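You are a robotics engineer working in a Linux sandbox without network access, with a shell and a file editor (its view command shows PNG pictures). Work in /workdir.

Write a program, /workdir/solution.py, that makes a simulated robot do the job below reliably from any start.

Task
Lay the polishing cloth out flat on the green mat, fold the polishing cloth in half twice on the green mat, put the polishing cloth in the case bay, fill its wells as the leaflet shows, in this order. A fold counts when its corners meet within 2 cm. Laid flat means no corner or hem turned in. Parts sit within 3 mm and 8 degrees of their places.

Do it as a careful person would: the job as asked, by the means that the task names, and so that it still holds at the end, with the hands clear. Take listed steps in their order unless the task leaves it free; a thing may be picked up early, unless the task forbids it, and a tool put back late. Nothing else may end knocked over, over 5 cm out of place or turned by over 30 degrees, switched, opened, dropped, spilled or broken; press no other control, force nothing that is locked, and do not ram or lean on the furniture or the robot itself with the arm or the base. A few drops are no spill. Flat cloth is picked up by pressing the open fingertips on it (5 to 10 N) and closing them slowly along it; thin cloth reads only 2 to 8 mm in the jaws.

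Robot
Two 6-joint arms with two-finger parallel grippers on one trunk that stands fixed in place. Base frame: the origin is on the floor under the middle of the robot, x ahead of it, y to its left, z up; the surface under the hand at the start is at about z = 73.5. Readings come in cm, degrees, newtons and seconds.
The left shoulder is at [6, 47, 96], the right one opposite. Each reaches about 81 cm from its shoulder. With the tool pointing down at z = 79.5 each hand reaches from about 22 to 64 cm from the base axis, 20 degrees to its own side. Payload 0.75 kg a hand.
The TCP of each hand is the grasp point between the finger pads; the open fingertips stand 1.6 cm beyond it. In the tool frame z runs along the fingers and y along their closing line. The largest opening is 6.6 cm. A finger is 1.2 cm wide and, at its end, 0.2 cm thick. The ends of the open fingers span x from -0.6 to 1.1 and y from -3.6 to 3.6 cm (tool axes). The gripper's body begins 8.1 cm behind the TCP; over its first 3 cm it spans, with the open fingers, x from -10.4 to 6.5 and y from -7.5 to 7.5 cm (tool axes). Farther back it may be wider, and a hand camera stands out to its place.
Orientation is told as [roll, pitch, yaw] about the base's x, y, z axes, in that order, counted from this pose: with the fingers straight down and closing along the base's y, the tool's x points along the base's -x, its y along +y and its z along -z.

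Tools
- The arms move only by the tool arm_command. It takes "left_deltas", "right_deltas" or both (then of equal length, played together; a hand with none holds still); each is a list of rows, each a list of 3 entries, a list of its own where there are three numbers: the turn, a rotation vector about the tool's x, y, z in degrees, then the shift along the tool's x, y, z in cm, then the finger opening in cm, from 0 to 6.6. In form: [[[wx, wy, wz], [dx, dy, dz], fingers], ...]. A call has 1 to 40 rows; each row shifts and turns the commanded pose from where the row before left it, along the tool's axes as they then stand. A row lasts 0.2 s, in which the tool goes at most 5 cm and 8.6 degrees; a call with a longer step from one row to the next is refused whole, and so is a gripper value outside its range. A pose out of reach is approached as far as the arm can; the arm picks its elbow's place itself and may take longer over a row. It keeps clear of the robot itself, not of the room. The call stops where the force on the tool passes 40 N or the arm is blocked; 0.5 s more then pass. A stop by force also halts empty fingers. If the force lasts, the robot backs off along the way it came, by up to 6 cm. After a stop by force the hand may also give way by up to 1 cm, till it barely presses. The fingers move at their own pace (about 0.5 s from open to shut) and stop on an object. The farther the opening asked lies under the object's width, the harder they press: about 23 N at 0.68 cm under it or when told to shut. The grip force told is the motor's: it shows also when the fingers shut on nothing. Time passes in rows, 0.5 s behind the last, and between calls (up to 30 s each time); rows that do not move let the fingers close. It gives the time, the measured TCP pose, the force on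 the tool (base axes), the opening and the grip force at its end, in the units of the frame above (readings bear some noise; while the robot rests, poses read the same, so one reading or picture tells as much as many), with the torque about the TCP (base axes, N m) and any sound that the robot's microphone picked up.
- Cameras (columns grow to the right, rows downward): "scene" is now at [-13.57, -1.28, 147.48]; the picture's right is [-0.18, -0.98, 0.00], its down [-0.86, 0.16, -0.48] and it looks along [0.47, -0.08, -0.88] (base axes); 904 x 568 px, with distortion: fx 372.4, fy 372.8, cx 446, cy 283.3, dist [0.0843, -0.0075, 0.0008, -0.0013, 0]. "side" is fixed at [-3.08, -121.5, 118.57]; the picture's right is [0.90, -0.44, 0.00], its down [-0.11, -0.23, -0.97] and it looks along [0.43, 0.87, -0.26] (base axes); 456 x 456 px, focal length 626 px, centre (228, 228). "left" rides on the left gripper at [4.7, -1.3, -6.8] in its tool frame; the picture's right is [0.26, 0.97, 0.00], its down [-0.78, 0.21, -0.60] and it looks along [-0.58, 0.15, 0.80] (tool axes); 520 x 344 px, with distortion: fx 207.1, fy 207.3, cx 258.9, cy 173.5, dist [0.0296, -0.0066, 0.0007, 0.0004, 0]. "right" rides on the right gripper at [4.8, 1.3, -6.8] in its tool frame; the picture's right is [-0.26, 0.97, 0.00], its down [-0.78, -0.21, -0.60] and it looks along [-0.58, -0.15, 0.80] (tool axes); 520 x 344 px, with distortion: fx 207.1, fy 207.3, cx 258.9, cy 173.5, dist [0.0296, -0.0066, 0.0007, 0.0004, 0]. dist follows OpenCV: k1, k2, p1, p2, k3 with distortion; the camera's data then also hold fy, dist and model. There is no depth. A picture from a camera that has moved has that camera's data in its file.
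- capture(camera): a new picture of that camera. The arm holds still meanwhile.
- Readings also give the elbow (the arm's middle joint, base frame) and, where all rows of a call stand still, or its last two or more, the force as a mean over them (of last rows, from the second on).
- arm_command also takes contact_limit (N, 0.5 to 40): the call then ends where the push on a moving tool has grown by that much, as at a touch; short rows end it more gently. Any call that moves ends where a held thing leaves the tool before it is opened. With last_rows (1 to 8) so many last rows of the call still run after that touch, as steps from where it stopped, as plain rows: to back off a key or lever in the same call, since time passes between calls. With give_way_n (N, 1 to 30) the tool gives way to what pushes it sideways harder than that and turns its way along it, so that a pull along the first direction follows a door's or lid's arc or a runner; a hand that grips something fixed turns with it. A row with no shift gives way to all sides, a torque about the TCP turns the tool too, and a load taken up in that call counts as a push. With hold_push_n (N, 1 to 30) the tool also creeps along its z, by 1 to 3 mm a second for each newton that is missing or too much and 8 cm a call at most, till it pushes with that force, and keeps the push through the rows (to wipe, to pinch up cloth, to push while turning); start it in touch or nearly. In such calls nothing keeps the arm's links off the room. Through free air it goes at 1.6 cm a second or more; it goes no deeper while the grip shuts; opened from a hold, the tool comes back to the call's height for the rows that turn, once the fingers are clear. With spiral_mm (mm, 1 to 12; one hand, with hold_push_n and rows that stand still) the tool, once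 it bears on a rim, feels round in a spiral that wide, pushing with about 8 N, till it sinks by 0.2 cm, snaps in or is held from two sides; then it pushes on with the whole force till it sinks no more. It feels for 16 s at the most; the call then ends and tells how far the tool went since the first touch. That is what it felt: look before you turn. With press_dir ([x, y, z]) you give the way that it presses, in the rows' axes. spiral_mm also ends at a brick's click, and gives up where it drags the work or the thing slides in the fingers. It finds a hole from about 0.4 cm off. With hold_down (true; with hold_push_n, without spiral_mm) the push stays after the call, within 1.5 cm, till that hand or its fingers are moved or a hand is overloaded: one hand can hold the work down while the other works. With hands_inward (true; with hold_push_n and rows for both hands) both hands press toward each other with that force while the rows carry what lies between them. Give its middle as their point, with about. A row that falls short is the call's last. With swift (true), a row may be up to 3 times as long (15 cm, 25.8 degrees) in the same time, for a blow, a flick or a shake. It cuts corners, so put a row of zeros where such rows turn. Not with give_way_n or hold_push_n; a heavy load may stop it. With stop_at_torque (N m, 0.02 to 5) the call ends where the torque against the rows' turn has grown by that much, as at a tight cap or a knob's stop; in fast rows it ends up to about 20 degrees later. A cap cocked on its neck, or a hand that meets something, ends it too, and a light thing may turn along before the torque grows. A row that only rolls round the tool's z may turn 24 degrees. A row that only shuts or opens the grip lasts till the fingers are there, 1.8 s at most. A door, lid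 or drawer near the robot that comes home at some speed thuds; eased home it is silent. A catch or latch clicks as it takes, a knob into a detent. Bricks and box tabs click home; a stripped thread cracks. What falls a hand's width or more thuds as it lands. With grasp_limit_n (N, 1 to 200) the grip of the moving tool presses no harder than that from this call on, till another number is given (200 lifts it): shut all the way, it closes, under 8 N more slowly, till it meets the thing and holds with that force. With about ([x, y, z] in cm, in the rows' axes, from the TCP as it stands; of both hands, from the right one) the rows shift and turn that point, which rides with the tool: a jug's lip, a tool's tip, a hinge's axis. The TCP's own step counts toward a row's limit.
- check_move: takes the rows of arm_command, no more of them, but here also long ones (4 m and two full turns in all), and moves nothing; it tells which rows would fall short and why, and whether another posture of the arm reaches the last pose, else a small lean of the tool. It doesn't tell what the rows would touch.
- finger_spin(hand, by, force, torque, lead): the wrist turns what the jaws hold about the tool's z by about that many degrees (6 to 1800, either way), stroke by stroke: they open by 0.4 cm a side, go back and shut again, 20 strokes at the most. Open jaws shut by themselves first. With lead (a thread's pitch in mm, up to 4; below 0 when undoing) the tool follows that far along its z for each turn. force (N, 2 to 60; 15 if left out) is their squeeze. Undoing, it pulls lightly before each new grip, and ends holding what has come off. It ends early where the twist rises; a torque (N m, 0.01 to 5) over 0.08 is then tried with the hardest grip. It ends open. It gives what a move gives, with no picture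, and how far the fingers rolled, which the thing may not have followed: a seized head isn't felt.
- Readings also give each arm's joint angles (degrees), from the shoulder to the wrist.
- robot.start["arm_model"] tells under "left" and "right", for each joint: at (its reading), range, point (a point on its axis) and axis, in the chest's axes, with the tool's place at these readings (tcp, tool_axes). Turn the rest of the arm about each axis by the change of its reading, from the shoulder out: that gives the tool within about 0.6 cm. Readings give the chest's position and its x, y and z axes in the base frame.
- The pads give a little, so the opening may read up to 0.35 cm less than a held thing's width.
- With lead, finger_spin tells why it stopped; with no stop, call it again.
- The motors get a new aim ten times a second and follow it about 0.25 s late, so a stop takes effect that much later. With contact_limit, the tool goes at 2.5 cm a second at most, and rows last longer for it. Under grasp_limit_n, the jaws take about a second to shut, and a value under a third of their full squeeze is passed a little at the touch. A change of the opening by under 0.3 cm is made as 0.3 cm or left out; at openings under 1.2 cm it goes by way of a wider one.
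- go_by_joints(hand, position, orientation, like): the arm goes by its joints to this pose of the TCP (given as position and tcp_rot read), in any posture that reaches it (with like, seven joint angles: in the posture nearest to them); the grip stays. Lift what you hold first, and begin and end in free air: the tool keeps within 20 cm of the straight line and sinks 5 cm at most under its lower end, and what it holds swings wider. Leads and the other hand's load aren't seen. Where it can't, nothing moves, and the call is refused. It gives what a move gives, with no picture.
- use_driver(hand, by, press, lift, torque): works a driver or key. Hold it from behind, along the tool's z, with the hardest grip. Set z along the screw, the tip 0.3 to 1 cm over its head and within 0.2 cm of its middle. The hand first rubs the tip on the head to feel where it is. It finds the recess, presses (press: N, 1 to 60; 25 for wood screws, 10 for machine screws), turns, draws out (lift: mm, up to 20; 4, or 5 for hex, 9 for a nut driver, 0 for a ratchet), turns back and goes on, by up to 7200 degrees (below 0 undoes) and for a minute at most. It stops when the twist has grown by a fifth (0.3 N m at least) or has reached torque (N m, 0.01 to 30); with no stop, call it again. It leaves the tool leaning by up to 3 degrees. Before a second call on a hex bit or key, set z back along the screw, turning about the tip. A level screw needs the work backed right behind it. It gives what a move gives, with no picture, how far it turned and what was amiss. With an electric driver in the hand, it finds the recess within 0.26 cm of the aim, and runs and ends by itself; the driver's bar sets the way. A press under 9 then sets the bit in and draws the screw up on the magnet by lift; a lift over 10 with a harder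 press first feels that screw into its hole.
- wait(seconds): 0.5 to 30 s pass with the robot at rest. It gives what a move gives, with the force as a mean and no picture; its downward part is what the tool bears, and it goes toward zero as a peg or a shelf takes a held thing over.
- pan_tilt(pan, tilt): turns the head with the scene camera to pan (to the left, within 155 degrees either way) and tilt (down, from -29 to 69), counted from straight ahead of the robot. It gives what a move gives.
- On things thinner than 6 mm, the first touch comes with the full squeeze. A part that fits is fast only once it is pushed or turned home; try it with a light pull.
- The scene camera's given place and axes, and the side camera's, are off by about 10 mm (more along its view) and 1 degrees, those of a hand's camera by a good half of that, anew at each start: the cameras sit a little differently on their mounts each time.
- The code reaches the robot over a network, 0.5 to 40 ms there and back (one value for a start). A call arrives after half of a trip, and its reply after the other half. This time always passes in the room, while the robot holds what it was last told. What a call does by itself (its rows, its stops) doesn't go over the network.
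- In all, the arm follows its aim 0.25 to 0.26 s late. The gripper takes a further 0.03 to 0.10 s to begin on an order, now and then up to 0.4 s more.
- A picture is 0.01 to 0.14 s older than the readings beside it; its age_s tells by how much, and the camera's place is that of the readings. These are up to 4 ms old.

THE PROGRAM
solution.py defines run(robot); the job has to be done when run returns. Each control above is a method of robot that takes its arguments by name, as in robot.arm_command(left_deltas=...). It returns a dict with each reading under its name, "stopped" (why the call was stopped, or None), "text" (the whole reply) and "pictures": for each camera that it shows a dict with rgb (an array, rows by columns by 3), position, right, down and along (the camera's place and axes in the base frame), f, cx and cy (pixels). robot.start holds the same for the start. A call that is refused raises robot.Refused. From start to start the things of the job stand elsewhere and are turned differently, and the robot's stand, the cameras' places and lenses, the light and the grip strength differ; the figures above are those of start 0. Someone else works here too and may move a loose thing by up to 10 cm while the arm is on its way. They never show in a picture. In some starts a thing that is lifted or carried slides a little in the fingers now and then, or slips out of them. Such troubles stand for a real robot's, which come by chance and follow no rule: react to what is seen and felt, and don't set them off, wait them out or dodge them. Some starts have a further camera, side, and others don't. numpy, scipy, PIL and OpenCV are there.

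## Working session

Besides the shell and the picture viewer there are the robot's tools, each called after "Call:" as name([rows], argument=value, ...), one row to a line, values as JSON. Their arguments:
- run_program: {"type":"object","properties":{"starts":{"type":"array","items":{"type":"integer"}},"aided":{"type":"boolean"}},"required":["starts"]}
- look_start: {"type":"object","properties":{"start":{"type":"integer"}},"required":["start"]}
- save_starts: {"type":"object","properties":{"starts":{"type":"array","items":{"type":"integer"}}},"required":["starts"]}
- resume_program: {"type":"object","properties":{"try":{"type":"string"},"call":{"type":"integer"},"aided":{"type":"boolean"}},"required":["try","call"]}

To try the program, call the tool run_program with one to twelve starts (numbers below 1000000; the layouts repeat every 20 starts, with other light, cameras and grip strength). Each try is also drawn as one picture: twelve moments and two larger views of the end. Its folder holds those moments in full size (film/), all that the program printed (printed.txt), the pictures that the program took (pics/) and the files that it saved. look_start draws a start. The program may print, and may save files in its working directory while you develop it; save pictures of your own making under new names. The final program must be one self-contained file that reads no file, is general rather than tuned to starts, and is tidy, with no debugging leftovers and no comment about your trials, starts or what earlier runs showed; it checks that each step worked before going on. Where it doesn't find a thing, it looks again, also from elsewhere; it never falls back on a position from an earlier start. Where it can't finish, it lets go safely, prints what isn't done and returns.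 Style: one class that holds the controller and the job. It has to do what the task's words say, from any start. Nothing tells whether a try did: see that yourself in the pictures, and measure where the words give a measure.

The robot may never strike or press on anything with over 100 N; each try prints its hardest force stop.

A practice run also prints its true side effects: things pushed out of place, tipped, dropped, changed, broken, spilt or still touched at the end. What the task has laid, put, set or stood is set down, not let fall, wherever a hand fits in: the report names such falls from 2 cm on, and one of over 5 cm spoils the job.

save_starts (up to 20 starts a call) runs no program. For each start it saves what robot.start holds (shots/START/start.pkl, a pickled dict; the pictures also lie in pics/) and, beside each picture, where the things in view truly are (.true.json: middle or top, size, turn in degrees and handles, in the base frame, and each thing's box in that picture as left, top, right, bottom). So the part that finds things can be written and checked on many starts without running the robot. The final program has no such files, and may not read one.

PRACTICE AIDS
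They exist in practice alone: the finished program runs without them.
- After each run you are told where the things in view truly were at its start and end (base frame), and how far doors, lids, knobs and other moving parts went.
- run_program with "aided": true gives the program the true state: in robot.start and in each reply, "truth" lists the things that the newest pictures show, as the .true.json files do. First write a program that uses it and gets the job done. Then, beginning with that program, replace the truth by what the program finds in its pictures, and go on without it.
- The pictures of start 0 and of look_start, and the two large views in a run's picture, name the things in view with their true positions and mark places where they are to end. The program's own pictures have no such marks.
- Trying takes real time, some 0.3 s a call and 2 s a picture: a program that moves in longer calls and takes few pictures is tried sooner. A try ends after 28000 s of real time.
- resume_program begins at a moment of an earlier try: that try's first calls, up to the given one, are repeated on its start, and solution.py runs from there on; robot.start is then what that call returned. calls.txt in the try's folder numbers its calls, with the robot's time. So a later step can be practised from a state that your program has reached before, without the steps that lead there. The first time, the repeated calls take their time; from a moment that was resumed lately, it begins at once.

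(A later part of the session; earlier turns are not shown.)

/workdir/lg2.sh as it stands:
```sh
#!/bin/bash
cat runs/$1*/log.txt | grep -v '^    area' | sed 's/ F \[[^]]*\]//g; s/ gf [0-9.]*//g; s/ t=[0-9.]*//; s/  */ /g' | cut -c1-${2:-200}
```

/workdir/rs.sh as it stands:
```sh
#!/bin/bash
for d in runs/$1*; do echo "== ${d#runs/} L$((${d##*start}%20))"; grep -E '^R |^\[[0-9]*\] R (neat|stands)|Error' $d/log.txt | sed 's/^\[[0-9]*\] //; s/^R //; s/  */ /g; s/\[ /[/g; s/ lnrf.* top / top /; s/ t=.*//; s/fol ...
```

```bash
cd /workdir && ./rs.sh 112 900; for r in 722 724 733 737 738 739; do echo "-- $r"; grep -E 'TRUE|tail|laid off|^held' runs/112_start$r/log.txt | sed 's/ F \[[^]]*\]//g; s/lag \[[^]]*\]//g; s/ t=[0-9.]*//; s/array//g; s/  */ /g' | cut -c1-210; done
```

```text
== 112_start720 L0
draw; A@93/28.3; spread; pull; flat@152 a878 top 0.5 over -1.4 #4; F1 0.20/0.23 a443 [15.2 30.4] @185 #5; var 0.6 0; p 0.00 0.25; p 0.10; both False 0.10; p 0.10; both False 0.10; p 0.10; both False 0.10; F2 False 0.10 a410 [15.1 29.9] @294 #6;  [stops f4 l0 s0]
== 112_start722 L2
draw; A@91/28.5; spread; flat@123 a870 top 0.6 over 0.4 #3; F1 0.27/0.22 a447 [15.3 30.2] @157 #4; var 0.9 60; p 0.16 0.00; both True 0.16; p 0.00; both True 0.16; p 0.30; both True 0.16; F2 0.30 a272 [17.5 19.3] SP 4.84 @238 #7;  [stops f0 l0 s25]
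== 112_start724 L4
draw; A@99/27.8; spread; flat@130 a867 top 0.9 over -0.6 #3; F1 0.29/0.26 a442 [15.1 30.3] @161 #4; var 1.2 -60; p 0.21 0.18; both True 0.21; F2 False 0.21/0.18 a220 [14.7 16.2] SP 6.52 @204 #6; stow False - a220 [14.7 16.3] SP 6.52 @211 #7;  [stops f0 l0 s1]
== 112_start726 L6
draw; A@95/29.2; pull; flat@128 a878 top 0.7 over 0.2 #3; F1 0.22/0.29 a447 [15.3 30.3] @162 #4; var 0.9 0; p 0.04 0.25; both False 0.04; p 0.00; p 0.00; p 0.00; F2 False 0.00 a421 [15.5 29.9] @239 #5;  [stops f0 l0 s0]
== 112_start727 L7
draw; A@94/28.7; spread; flat@130 a869 top 0.5 over 0.0 #3; F1 0.24/0.21 a445 [15.1 30. ] @162 #4; var 0.6 60; p 0.15 0.24; both True 0.15; F2 False 0.15/0.24 a422 [16. 29.4] @208 #5;  [stops f1 l0 s0]
== 112_start730 L10
draw; A@95/28.7; spread; flat@129 a864 top 0.7 over -0.4 #3; F1 0.28/0.22 a441 [15.1 30.2] @162 #4; var 0.9 -60; p 0.12 0.25; both False 0.12; p 0.22; both True 0.22; F2 False 0.22 a381 [17.7 38.7] @249 #6;  [stops f1 l0 s0]
== 112_start731 L11
draw; A@111/27.3; spread; pull; pull; timeout;  [stops f1 l0 s0]
== 112_start733 L13
draw; A@96/28.0; spread; pull; pull; flat@183 a858 top 0.8 over -1.5 #5; F1 0.23/0.20 a444 [15.1 30.4] @217 #6; var 0.9 60; p 0.15 0.23; both True 0.15; F2 0.15/0.23 a227 [16.4 16.5] SP 4.26 @260 #9; stow False 0.00 a241 [16.1 16.6] SP 4.62 @309 #10;  [stops f0 l0 s0]
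== 112_start736 L16
draw; A@94/28.1; spread; flat@131 a864 top 0.5 over 0.0 #3; F1 0.26 a441 [15.1 30.2] @177 #4; var 0.6 -60; p 0.13 0.20; both False 0.13; p 0.17; both False 0.17; p 0.10; both False 0.10; p 0.13; both False 0.13; F2 False 0.13 a421 [15.1 30.7] @283 #5;  [stops f1 l0 s0]
== 112_start737 L17
draw; B@92/27.2; A@139/29.3; pull; flat@169 a879 top 0.6 over -1.5 #4; F1 0.22/0.22 a435 [14.8 30.1] @200 #5; var 0.9 0; p 0.22 0.00; both True 0.22; p 0.00; both True 0.22; p 0.00; both True 0.22; p 0.20; both True 0.22; F2 False 0.20 a237 [16.5 16.7] SP 5.42 @310 #7; stow False - a237 [16.6 16.7] SP 5.42 @332 #8;  [stops f1 l0 s58]
== 112_start738 L18
draw; A@94/28.3; spread; flat@127 a865 top 0.8 over -0.4 #3; F1 0.22/0.26 a440 [15. 30.2] @159 #4; var 1.2 60; p 0.15 0.22; both True 0.15; F2 0.15/0.22 a241 [15.9 19.2] SP 8.65 @204 #7; stow False 0.15 a242 [15.2 19. ] SP 8.86 @246 #8;  [stops f0 l0 s0]
== 112_start739 L19
draw; A@97/28.4; spread; pull; flat@152 a876 top 0.6 over -1.9 #4; F1 0.25/0.22 a445 [15.2 30.2] @187 #5; var 0.9 -60; p 0.18 0.20; both False 0.18; p 0.17; both True 0.17; F2 False 0.17 a215 [14.6 17.2] SP 6.27 @262 #7; stow False - a215 [14.6 17.2] SP 6.27 @272 #8;  [stops f1 l0 s2]
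-- 722
TRUE strip [[0.4, -11.0, 0.1], [0.6, -11.4, 0.7], [-0.3, 18.0, 0.1], [-0.4, 18.3, 0.6]]
held [[-0.4, 0.3, -0.1], [-0.7, 0.6, 0.2]]
held [[-0.4, 0.2, -0.1], [-0.7, 0.5, 0.2]]
held [[-0.4, 0.3, -0.1], [-0.7, 0.5, 0.2]]
[193] R tail -1 twists 60 0 effort 12
[195] tail scene left [ 1.04 -1. 0. ] 0.0 a0 b0.0
[195] tail scene right [-12.97 -1. 0. ] 0.0 a0 b0.0
TRUE hung [[-0.1, -19.7, 17.0], [-0.4, -19.3, 17.0], [-3.8, -2.4, 0.1], [-4.1, -2.4, 0.6]] [ 0.23 -19.68 17.5 ]
[201] tail left left [ 0.35 -4.21 0.1 ] 0.6 a94 b0.1
TRUE over [[-0.1, -6.4, 2.9], [-0.5, -6.5, 3.3], [-3.8, -2.4, 0.1], [-4.1, -2.4, 0.6]] [ 0.24 -6.77 2.87]
[207] laid off [([-0.27, 0.14, 0.58]), ([0.09, 0.1 , 0.97])] | l at [-0.6 -4.7 0.7] yaw 15 lean 1 op 0.14 gf 33.4 | r at [-12.1 -1.7 1. ] yaw -174 lean 24 op 0.3 gf 32.8
TRUE laid [[-0.9, -4.4, 0.7], [-1.2, -4.5, 1.1], [-3.8, -2.4, 0.1], [-4.1, -2.3, 0.3]] [-0.55 -4.7 0.68]
TRUE free [[0.3, -3.7, 1.3], [0.3, -2.0, 0.5], [-3.8, -2.4, 0.1], [-4.2, -2.3, 0.2]] [-0.47 -4.57 5.8 ]
TRUE end [[0.3, -3.7, 1.3], [0.3, -2.0, 0.5], [-3.8, -2.4, 0.1], [-4.2, -2.3, 0.2]]
-- 724
TRUE strip [[-3.5, -11.3, 0.1], [-3.3, -11.7, 0.5], [-3.7, 17.7, 0.1], [-3.7, 18.0, 0.2]]
held [[0.4, -0.1, -0.0], [0.5, -0.2, 0.2]]
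[140] R tail -3 twists -90 -90 effort inf
[142] tail scene left [-18.64 -5.76 0.1 ] 1.2 a97 b0.5
[142] tail scene right [-3.94 -4.49 0.1 ] 0.4 a90 b0.4
TRUE hung [[-3.8, -21.9, 18.4], [-3.7, -22.0, 18.5], [-4.4, -4.6, 0.1], [-4.2, -5.2, 0.2]] [ -4.12 -21.75 18.32]
TRUE end [[-6.0, -10.7, 2.1], [-5.1, -10.1, 3.1], [-4.4, -4.7, 0.1], [-4.2, -5.3, 0.2]]
TRUE bay [[-6.0, -10.7, 2.1], [-5.1, -10.1, 3.1], [-4.4, -4.7, 0.1], [-4.2, -5.3, 0.2]]
-- 733
TRUE strip [[-3.0, -12.0, 0.1], [-3.0, -11.8, 0.8], [-3.7, 17.2, 0.1], [-3.7, 17.8, 0.2]]
held [[0.2, 0.4, 0.3], [0.2, 0.4, 0.2]]
[191] R tail 7 twists 30 -90 effort 47
[193] tail scene left [-3.88 8.45 0.1 ] 0.5 a89 b0.3
[193] tail scene right [-18.7 7.78 0.1 ] 0.7 a91 b0.4
TRUE hung [[-4.0, -11.7, 17.5], [-3.9, -11.7, 17.4], [-4.1, 8.1, 0.1], [-4.3, 8.3, 0.2]] [ -3.97 -12.01 17.22]
[198] tail scene left [-3.91 6.88 0.1 ] 0.5 a88 b0.4
[198] tail scene right [-18.75 5.45 0.1 ] 0.8 a89 b0.5
[201] tail left left [-4.19 6.78 0.1 ] 0.1 a91 b0.1
TRUE over [[-5.0, 1.1, 3.5], [-5.0, 1.1, 3.4], [-4.2, 6.5, 0.1], [-4.4, 6.7, 0.2]] [-5.38 1.34 3.1 ]
[207] laid off [([-0.18, -0.19, 0.89]), ([0.93, 0.1 , 1.38])] | l at [-5. 5.9 1. ] yaw -31 lean 0 op 0.15 gf 33.1 | r at [-17. 4.8 1.5] yaw -55 lean 32 op 0.2 gf 33.0
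TRUE laid [[-4.7, 5.6, 1.4], [-4.7, 5.7, 1.3], [-4.2, 6.5, 0.1], [-4.4, 6.7, 0.2]] [-5.01 5.95 0.99]
TRUE free [[-7.1, 8.9, 0.6], [-6.0, 10.1, 1.5], [-4.2, 6.5, 0.1], [-4.5, 6.8, 0.3]] [-4.23 7.27 6.19]
TRUE end [[-7.1, 8.9, 0.6], [-6.0, 10.1, 1.5], [-4.2, 6.5, 0.1], [-4.5, 6.8, 0.3]]
TRUE bay [[-6.3, 10.1, 1.3], [-5.6, 10.9, 0.2], [-4.2, 6.5, 0.1], [-4.7, 7.6, 0.1]]
-- 737
TRUE strip [[-1.0, -12.1, 0.1], [-0.9, -11.7, 0.3], [-1.5, 17.7, 0.4], [-1.4, 17.9, 0.8]]
held [[0.3, -0.4, 0.0], [0.0, -0.1, 1.3]]
held [[0.3, -0.5, 0.1], [0.0, -0.1, 1.3]]
held [[0.3, -0.5, 0.1], [-0.0, -0.1, 1.3]]
held [[0.3, -0.4, -0.0], [0.0, -0.1, 1.3]]
[258] R tail -3 twists -60 -90 effort inf
[260] tail scene left [-15.99 -4.66 0.1 ] 1.0 a85 b0.4
[260] tail scene right [-0.64 -5.39 0.1 ] 0.5 a87 b0.3
TRUE hung [[-1.3, -22.3, 17.3], [-1.6, -22.0, 18.5], [-1.3, -5.4, 0.4], [-1.4, -5.6, 0.8]] [ -1.56 -21.79 17.26]
[266] tail right right [-0.64 -5.39 0.1 ] 0.0 a87 b0.3
TRUE over [[-2.5, -11.1, 3.1], [-2.4, -10.9, 4.3], [-1.3, -5.4, 0.4], [-1.4, -5.5, 0.8]] [ -2.43 -10.67 3.07]
TRUE end [[-0.8, -7.9, 2.6], [-2.2, -3.2, 0.3], [-1.3, -5.4, 0.2], [-1.3, -5.6, 0.6]]
TRUE bay [[-0.8, -7.9, 2.6], [-2.2, -3.2, 0.3], [-1.3, -5.4, 0.2], [-1.3, -5.6, 0.6]]
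-- 738
TRUE strip [[-3.5, -11.3, 0.1], [-3.2, -11.8, 0.7], [-3.5, 17.7, 0.1], [-3.5, 18.0, 0.3]]
held [[0.4, -0.3, 0.1], [0.6, -0.5, 0.4]]
[144] R tail -3 twists 0 -90 effort inf
[146] tail scene left [-17.08 -3.9 0.1 ] 0.3 a99 b0.4
[146] tail scene right [-2.45 -4.14 0.1 ] 0.3 a90 b0.5
TRUE hung [[-4.0, -22.0, 18.1], [-3.8, -22.1, 18.5], [-3.0, -4.1, 0.1], [-2.8, -5.2, 0.4]] [ -4.23 -21.74 18.11]
[152] tail right right [-2.45 -4.14 0.1 ] 0.0 a90 b0.5
TRUE over [[-3.9, -10.0, 4.0], [-3.8, -10.2, 4.3], [-3.0, -4.1, 0.1], [-2.8, -5.2, 0.4]] [-4.31 -9.73 3.96]
[158] laid off [([-0.65, 0.63, 0.72]), ([1.43, 0.6 , 1.4 ])] | l at [-14.9 -4.1 1.5] yaw -114 lean 28 op 0.22 gf 33.3 | r at [-3.9 -4.4 0.8] yaw -45 lean 6 op 0.15 gf 33.2
TRUE laid [[-3.6, -4.6, 0.9], [-3.5, -4.8, 1.2], [-3.0, -4.1, 0.1], [-2.8, -4.8, 0.4]] [-3.95 -4.36 0.82]
TRUE free [[-5.5, -2.2, 2.7], [-6.2, 3.3, 0.6], [-3.0, -4.1, 0.1], [-2.9, -4.7, 0.5]] [-1.46 -7.03 4.83]
TRUE end [[-5.5, -2.2, 2.7], [-6.2, 3.3, 0.6], [-3.0, -4.1, 0.1], [-2.9, -4.7, 0.5]]
TRUE bay [[-6.1, 0.6, 0.5], [-6.1, 3.0, 0.5], [-3.0, -4.3, 0.1], [-3.0, -5.3, 0.4]]
-- 739
TRUE strip [[-2.8, -11.5, 0.1], [-2.5, -11.5, 0.6], [-3.2, 17.7, 0.1], [-3.2, 18.3, 0.2]]
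held [[-0.6, -2.3, -2.8], [0.4, -0.5, 0.8]]
held [[-0.1, -0.0, 0.0], [0.3, -0.3, 0.8]]
[198] R tail -3 twists -90 -90 effort inf
[200] tail scene left [-19.43 -4.59 0.1 ] 1.0 a97 b0.3
[200] tail scene right [-4.66 -4.67 0.1 ] 0.3 a94 b0.4
TRUE hung [[-5.4, -21.9, 18.4], [-5.0, -22.3, 19.2], [-5.0, -4.7, 0.1], [-5.1, -5.2, 0.3]] [ -5.24 -21.81 18.45]
TRUE end [[-5.3, -9.5, 2.7], [-5.2, -10.2, 3.1], [-5.0, -4.7, 0.1], [-5.1, -5.2, 0.3]]
TRUE bay [[-5.3, -9.5, 2.7], [-5.2, -10.2, 3.1], [-5.0, -4.7, 0.1], [-5.1, -5.2, 0.3]]
```

```bash
cd /workdir && python3 - <<'E'
import glob,cv2,numpy as np
ims=[]
for r in ['720','722','724','726','727','733','736','737','738','739']:
    ims+=[cv2.resize(cv2.imread(f),(195,195)) for f in sorted(glob.glob(f'runs/112_start{r}/cu_*.png'))]
ims+=[ims[0]*0]*(-len(ims)%8)
cv2.imwrite('tmp/m.png',np.vstack([np.hstack(ims[i:i+8]) for i in range(0,len(ims),8)]))
E
```

```text
(no output)
```

View /workdir/tmp/m.png

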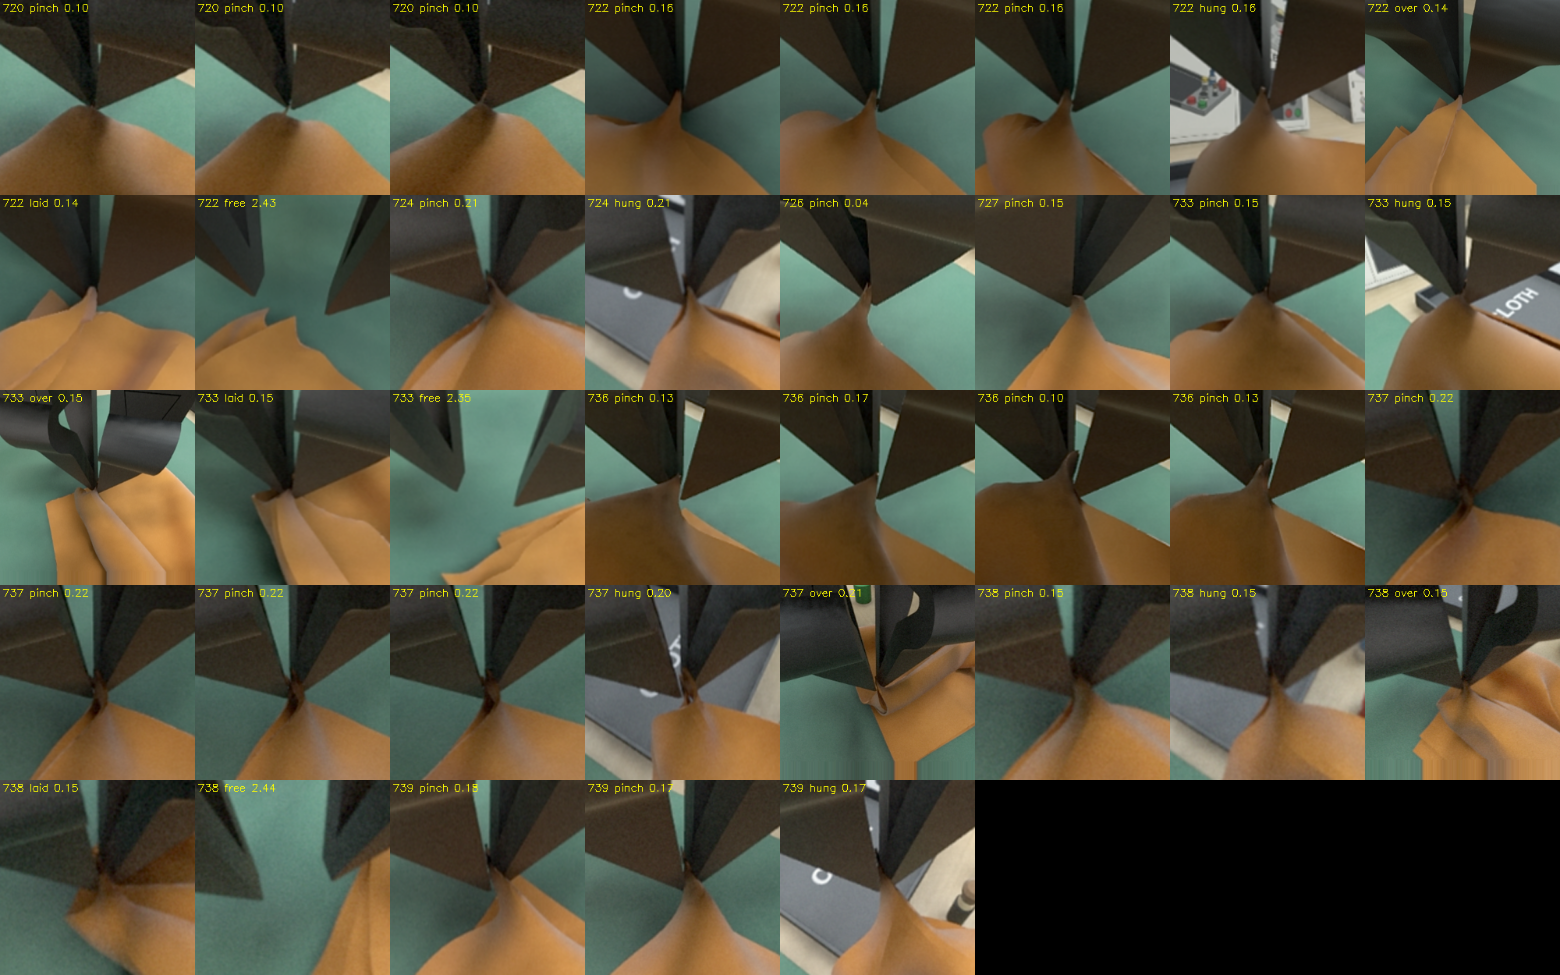

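```bash
cd /workdir && wc -l src/*.py && cat src/50_fold.py
```

```text
   175 src/00_head.py
   279 src/10_arms.py
   244 src/20_cams.py
   140 src/30_cloth_sight.py
   206 src/40_cloth_hand.py
   351 src/45_flat.py
   276 src/50_fold.py
   316 src/60_parts_sight.py
   184 src/70_parts.py
   108 src/90_job.py
  2279 total

    # --------------------------------------------------------------- folding

    def level_spot(self, hand, point, yaw, least=0, skew=0, margin=2.4):
        """A pose on the mat with level fingertips, or None.

        It leans along its yaw as the reach needs, and turns up to skew away from the shoulder where that helps.
        """
        options = []
        for change in np.arange(0, skew + 1, 10):
            turned = yaw + change * np.sign(wrap(self.bearing(hand, point) - yaw))
            for lean in range(least, 43, 2):
                spot = at_height(point, MAT_Z + 0.1 + 0.49 * np.sin(np.radians(lean))), tool_axes(turned, lean)
                if self.reaches(hand, spot[0] - UP * 1.2, spot[1], margin):
                    if self.clearance(*spot, 4.8) > 0.6:
                        options.append((lean + change, spot))
                    break
        return min(options, key=lambda option: option[0])[1] if options else None

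    def look_placed(self, hand):
        """A hand's picture, with the arm's error learnt anew from the mat's edges in it."""
        camera = self.look(hand)
        change, seen = self.fit_camera(camera, self.mat_edges(), (12, 5, 2), vec(0.5, 0.5, 0.4, 1.5, 1.5, 1.5))
        if np.sort(seen.reshape(4, -1).sum(1))[1] >= 5:
            self.note_arm_error(hand, camera["read"], self.pose_behind(self.moved(camera, change)))
        return self.mounted(camera, self.true_pose(hand, *camera["read"]))

    def edge_middle(self, camera, middle, inward):
        """The middle of a full-length edge of the cloth, as this camera shows it near middle; or None.

        What the edge lacks of its length lies in waves, most of them in its far half.
        """
        outline = self.cloth_outline(camera)
        if outline is None:
            return None
        along = np.cross(UP, inward)
        along *= np.sign(along[0])
        u, v = ((outline[0][outline[1]] - middle) @ axis for axis in (along, inward))
        near = v[(abs(u) < 3) & (abs(v) < 3)]
        if len(near) < 8:
            return None
        v = v - np.median(near)
        ends = [u[(abs(u - end * CLOTH / 2) < 3) & (v > 1.2) & (v < 4.5)] for end in (1, -1)]
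        if min(len(end) for end in ends) < 6:
            return None
        far, close = (np.median(end) for end in ends)
        self.trace("edge %.2f" % (far - close), [])
        slack = max(0, CLOTH + 0.2 - (far - close))
        return middle + along * ((far + close) / 2 + slack * 0.3) + inward * np.median(near)

    def ridge_stations(self, centre, across, span, height, least=0):
        """Both hands facing each other on a ridge that runs from right to left with the heading across."""
        return {h: self.held_station(h, at_height(centre + toward(across) * SIDE[h] * span / 2, MAT_Z + height),
                                     across + 90 + 90 * SIDE[h], least) for h in HANDS}

    def edge_near(self, camera, point, inward):
        """The point moved along inward onto the cloth's edge, as this camera shows it; or None."""
        outline = self.cloth_outline(camera, point)
        if outline is None:
            return None
        u, v = ((outline[0][outline[1]] - point) @ axis for axis in (np.cross(UP, inward), inward))
        near = v[(abs(u) < 3) & (abs(v) < 2.5)]
        return point + inward * np.median(near) if len(near) >= 8 else None

    def ridge_path(self, end, across, span, way, least):
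        """The stations that hang a doubled cloth up by its ridge, swing it out and lay it, the ridge at end."""
        return [self.ridge_stations(end - toward(way) * back, across, span, height, least)
                for back, height in ((13, 17), (19, 15.5), (11, 8.3), (5, 3.5), (0, 1.2))]

    def strip_spots(self, hems, fold):
        """How to pinch the two corners at one end of the once folded cloth: (effort, the hand at the hems, {hand: spot}).

        The effort is endless where the hands do not get there together.
        """
        pairs = []
        for far, near in permutations(HANDS):
            firsts = [o for o in self.corner_options(far, hems, self.INSET, 0, (0, 8), 1.7) if o[0] < 42]
            seconds = self.corner_options(near, fold, INSET, 0, (0, 8, 16, 24, 32), 1.7) if firsts else []
            reach = norm((at_height(hems["tip"], 0) + vec(0, self.mat[1] - 2 - hems["tip"][1], 0) - self.shoulder[far])[:2])
            pairs += [(2 * a[0] + b[0] / 2 + 8 * max(0, reach - 60), far, {far: a[1], near: b[1]}) for a, b in product(firsts, seconds)]
        pairs.sort(key=lambda pair: pair[0])
        return next((pair for pair in pairs if self.hands_apart(*pair[2].values()) > 2.2), (np.inf, None, None))

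    INSET, TWIST, OVER = 0.9, 0, 0.0

    def take_sides(self, sight):
        """Pinch the flat cloth at the middles of its side hems; True if both hold."""
        middles = {h: (self.box_corner(sight, 45 * SIDE[h])["tip"] + self.box_corner(sight, 135 * SIDE[h])["tip"]) / 2
                   for h in HANDS}
        inward = {h: unit(middles[OTHER[h]] - middles[h]) for h in HANDS}
        for force in (15, 17):
            self.approach({h: (p + UP * 14, self.leaning(h, p + UP * 14, heading(inward[h]))) for h, p in middles.items()}, OPEN)
            spots = {}
            for h in middles:
                middle = self.edge_middle(self.look_placed(h), middles[h], inward[h])
                middle = middles[h] if middle is None else middle
                spots[h] = self.level_spot(h, middle + inward[h] * 1.2, heading(inward[h]) - 13, 0, 30)
                self.grip_turn[h] = 0
            if None in spots.values():
                return False
            self.approach({h: (point + UP * 4, axes) for h, (point, axes) in spots.items()}, 4.8)
            if self.pinch(spots, force):
                return True
            middles = {h: middles[h] for h in HANDS if not self.holds(h)}
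        return False

    def fold_once(self, sight):
        """Lift the flat cloth by the middles of its side hems and lay it down doubled; True if it was laid."""
        if not self.take_sides(sight):
            return False
        left, right = (self.pose(h)[0] for h in HANDS)
        span, centre, across = self.hand_gap(), (left + right) / 2, left - right

        def path(end, span):
            stations = self.ridge_path(end, 90, span, 180, 20)
            return stations[:-1] + [self.ridge_stations(end, 90, span, 1.0)]

        end = vec(max(self.mat[0] - 16.6, 32), self.mat[1] + 3, MAT_Z)
        if not self.carry([self.ridge_stations(centre, heading(across), span, z) for z in (8, 17)] + path(end, span)[:1], 1.7):
            return False
        span = self.draw_taut(lambda span: path(end, span)[0], span, span + 6, 1.9)
        if not (self.holds_all() and self.carry(path(end, span)[1:], 3.5)):
            return False
        self.trace("laid", HANDS)
        self.let_go(*HANDS)
        return True

    def take_strip(self, sight):
        """Pinch both corners at the right end of the once folded cloth; gives the hand at the hems, or None.

        Only close to their tips does a pinch take both hems, and the opening tells whether it has.
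        """
        hems, fold = (self.box_corner(sight, way) for way in (-45, -135))
        _, far, spots = self.strip_spots(hems, fold)
        if far is None:
            return None
        corners, insets = {far: hems, OTHER[far]: fold}, {far: self.INSET, OTHER[far]: INSET}
        self.trace("R far %s %s" % (far[0], ["%.0f/%.0f" % (yaw_of(a), lean_of(a)) for _, a in spots.values()]), [])
        for _ in range(4):
            self.approach({h: (spots[h][0] + UP * 4.5, spots[h][1]) for h in corners}, OPEN)
            for h in corners:
                corners[h] = self.corner_from_hand(h, corners[h]) or corners[h]
                spots[h] = at_height(corners[h]["tip"] + toward(corners[h]["yaw"]) * insets[h], MAT_Z), spots[h][1]
            self.seen_corners = corners
            self.approach({h: (spots[h][0] + UP * 4, spots[h][1]) for h in corners}, 4.6)
            self.pinch({h: spots[h] for h in corners}, 14, 0.25)
            if self.holds(far) and not self.holds_both(far):
                self.move(far, spots[far][0] + UP * 0.8, step=1)
                self.let_go(far, opening=3.6)
                insets[far] = max(0.4, insets[far] - 0.3)
            corners = {h: corners[h] for h in corners if not self.holds(h)}
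            if not corners:
                return far
        return None

    def holds_both(self, hand):
        return self.reading[hand + "_opening"] > 0.22

    def tail_corners(self, camera, told):
        """The corners that a camera shows near those told as {hand: corner}; the told ones where it shows none."""
        found = {}
        for h, corner in told.items():
            def unlike(other):
                return norm((other["tip"] - corner["tip"]) * vec(1, 0.5, 0)) / 3 + abs(wrap(other["yaw"] - corner["yaw"])) / 40

            outline = self.cloth_outline(camera, corner["tip"])
            found[h] = min(self.corners_of(outline) if outline else [], key=unlike, default=corner)
            found[h] = found[h] if unlike(found[h]) < 1.5 else corner
            self.trace("tail %s %s %s %.1f a%.0f b%.1f" % (camera["name"], h, found[h]["tip"] - self.mat, unlike(found[h]), found[h].get("angle", 0), found[h].get("blunt", 0)), [])
        return found

    def fold_again(self, sight):
        """Lift the right end of the once folded cloth, draw the rest within reach and lay that end on the other."""
        far = self.take_strip(sight)
        if far is None:
            return False
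        near, held = OTHER[far], {h: self.station(h) for h in HANDS}
        inward, insets = {far: -135, near: -45}, {far: self.INSET, near: INSET}
        left = toward(90)

        def stations(points, back, height, twists):
            return {h: (at_height(points[h] - left * back, MAT_Z + height), held[h][1] + twists[h], held[h][2] * (h == near)) for h in HANDS}

        def effort(y, twists):
            points = {h: vec(held[h][0][0], y - 0.7, 0) for h in HANDS}
            poses = {h: (s[0], self.leaning(h, s[0] - UP, *s[1:])) for h, s in stations(points, 0, 1, twists).items()}
            if any(axes is None for _, axes in poses.values()) or self.hands_apart(*poses.values()) < 1.5:
                return np.inf
            return (lean_of(poses[far][1]) + max(0, lean_of(poses[near][1]) - 32) * 2 + 6 * max(0, self.mat[1] - 1 - y) + (y - self.mat[1]) / 2
                    + abs(twists[far] - self.TWIST) + abs(twists[near] + self.TWIST) / 5)

        twists = [{far: a, near: b} for a in (-90, -60, -30, 0, 30, 60, 90) if abs(a - self.TWIST) < 61 for b in (-90, -45, 0, 45)]
        tail, twists = min(product(self.mat[1] + np.arange(-3, 12, 2), twists), key=lambda option: effort(*option))
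        self.trace("R tail %.0f twists %s %s effort %.0f" % (tail - self.mat[1], twists[far], twists[near], effort(tail, twists)), [])
        points, unturned = {h: vec(held[h][0][0], tail, 0) for h in HANDS}, dict.fromkeys(HANDS, 0)
        lifted = {h: (point + UP * 9 + left * 2, yaw, lean) for h, (point, yaw, lean) in held.items()}
        if not (self.carry([lifted, stations(points, 19, 19, unturned)], 2) and self.holds_all()):
            return False
        told = {h: {"tip": at_height(points[h] - toward(inward[h]) * vec(1, 0, 0) * insets[h], MAT_Z), "yaw": inward[h]} for h in HANDS}
        corners = self.tail_corners(self.look("scene"), told)
        self.peek("hung")
        extra = corners[far]["tip"][1] - tail
        if extra > 1:
            self.carry([stations(points, 19 + extra, 19, unturned)], 1.5)
            corners = self.tail_corners(self.look("scene"), told)
        points = {h: corners[h]["tip"] + toward(inward[h]) * insets[h] + left * self.OVER for h in HANDS}
        half = {h: twist / 2 for h, twist in twists.items()}
        if not (self.carry([stations(points, 15, 13, half), stations(points, 9, 7, twists), stations(points, 5, 4.2, twists)], 2) and self.holds_all()):
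            return False
        self.grip({h: [0] for h in HANDS})
        corners.update(self.tail_corners(self.look_placed(far), {far: corners[far]}))
        self.peek("over")
        points = {h: corners[h]["tip"] + toward(inward[h]) * insets[h] + left * self.OVER for h in HANDS}
        if not self.carry([stations(points, 2, 2.2, twists)], 1.5):
            return False
        for back, height in ((0.8, 1.6), (0, 1.2), (0, 0.9)):
            self.steer({h: (point, self.leaning(h, point, yaw, lean)) for h, (point, yaw, lean) in stations(points, back, height, twists).items()})
        self.trace("laid off %s" % [(self.pose(h)[0] - points[h]).round(2) for h in (far, near)], HANDS)
        self.peek("laid")
        self.let_go(*HANDS, opening=2.4)
        self.peek("free")
        return True

    def take_fold(self, sight, bite):
        """Pinch the folded cloth bite deep at the middle of its last fold; gives (that middle, inward), or None.

        A pinch that misses the inner layer has only pulled at the top one, which is then stroked back.
        """
        ends = [self.box_corner(sight, self.fold_heading + way)["tip"] for way in (45, -45)]
        middle, yaw = (ends[0] + ends[1]) / 2, heading(ends[0] - ends[1])
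        inward = toward(yaw + 90)
        spot = self.level_spot("right", middle + inward * 0.7, yaw, 0, 10)
        if spot is None:
            return None
        self.approach({"right": (middle + UP * 7, spot[1])}, OPEN)
        middle = self.edge_near(self.look_placed("right"), middle, inward)
        spot = None if middle is None else self.level_spot("right", middle + inward * (bite - 0.6) / 2, yaw, 0, 10)
        if spot is None:
            return None
        self.approach({"right": (spot[0] + UP * 4.5, spot[1])}, bite + 0.6)
        if self.pinch({"right": spot}, 15) and self.reading["right_opening"] > 0.26 - 0.04 * self.lenience:
            self.grip_turn["right"] = yaw_of(spot[1]) - heading(inward)
            return middle, inward
        self.put_down()
        for hand in HANDS[::-1]:
            stroke = self.stroke_between(hand, *(at_height(middle + inward * inset, MAT_Z) for inset in (9, 10.4)))
            if stroke:
                if hand == "left":
                    self.park("right")
                self.stroke({hand: stroke})
                break
        return None

    def stow_cloth(self, sight, bite):
        """Pinch the folded cloth's last fold and draw it over the case's rim into the bay."""
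        if not (self.survey() and self.place_by_case()):
            return False
        hand, case_error = "right", self.arm_errors["right"][-1]
        taken = self.take_fold(sight, bite)
        if taken is None:
            return False
        self.arm_errors[hand].append(case_error)
        tail, stations = taken[0] + taken[1] * 11, []
        for x, y, z in ((4.5, 14, 4.5), (3.5, 7, 4.5), (1.8, 0, 4.5), (1.2, -4, 3), (1, -6.8, 2)):
            point = at_height(self.bay() + vec(x, y, 0), MAT_Z + z)
            while self.leaning(hand, point - UP, None) is None or lean_of(self.leaning(hand, point - UP, None)) > 40:
                point = point - toward(self.bearing(hand, point)) * 0.5
            tail = point + unit(at_height(tail - point, 0)) * 11
            stations.append({hand: self.held_station(hand, point, heading(tail - point))})
        if not self.carry(stations, 1.5):
            return False
        self.steer({hand: (point, self.aim(hand)[1])})
        self.trace("laid", [hand])
        self.let_go(hand, opening=3)
        self.fold_heading = -90
        return True
```

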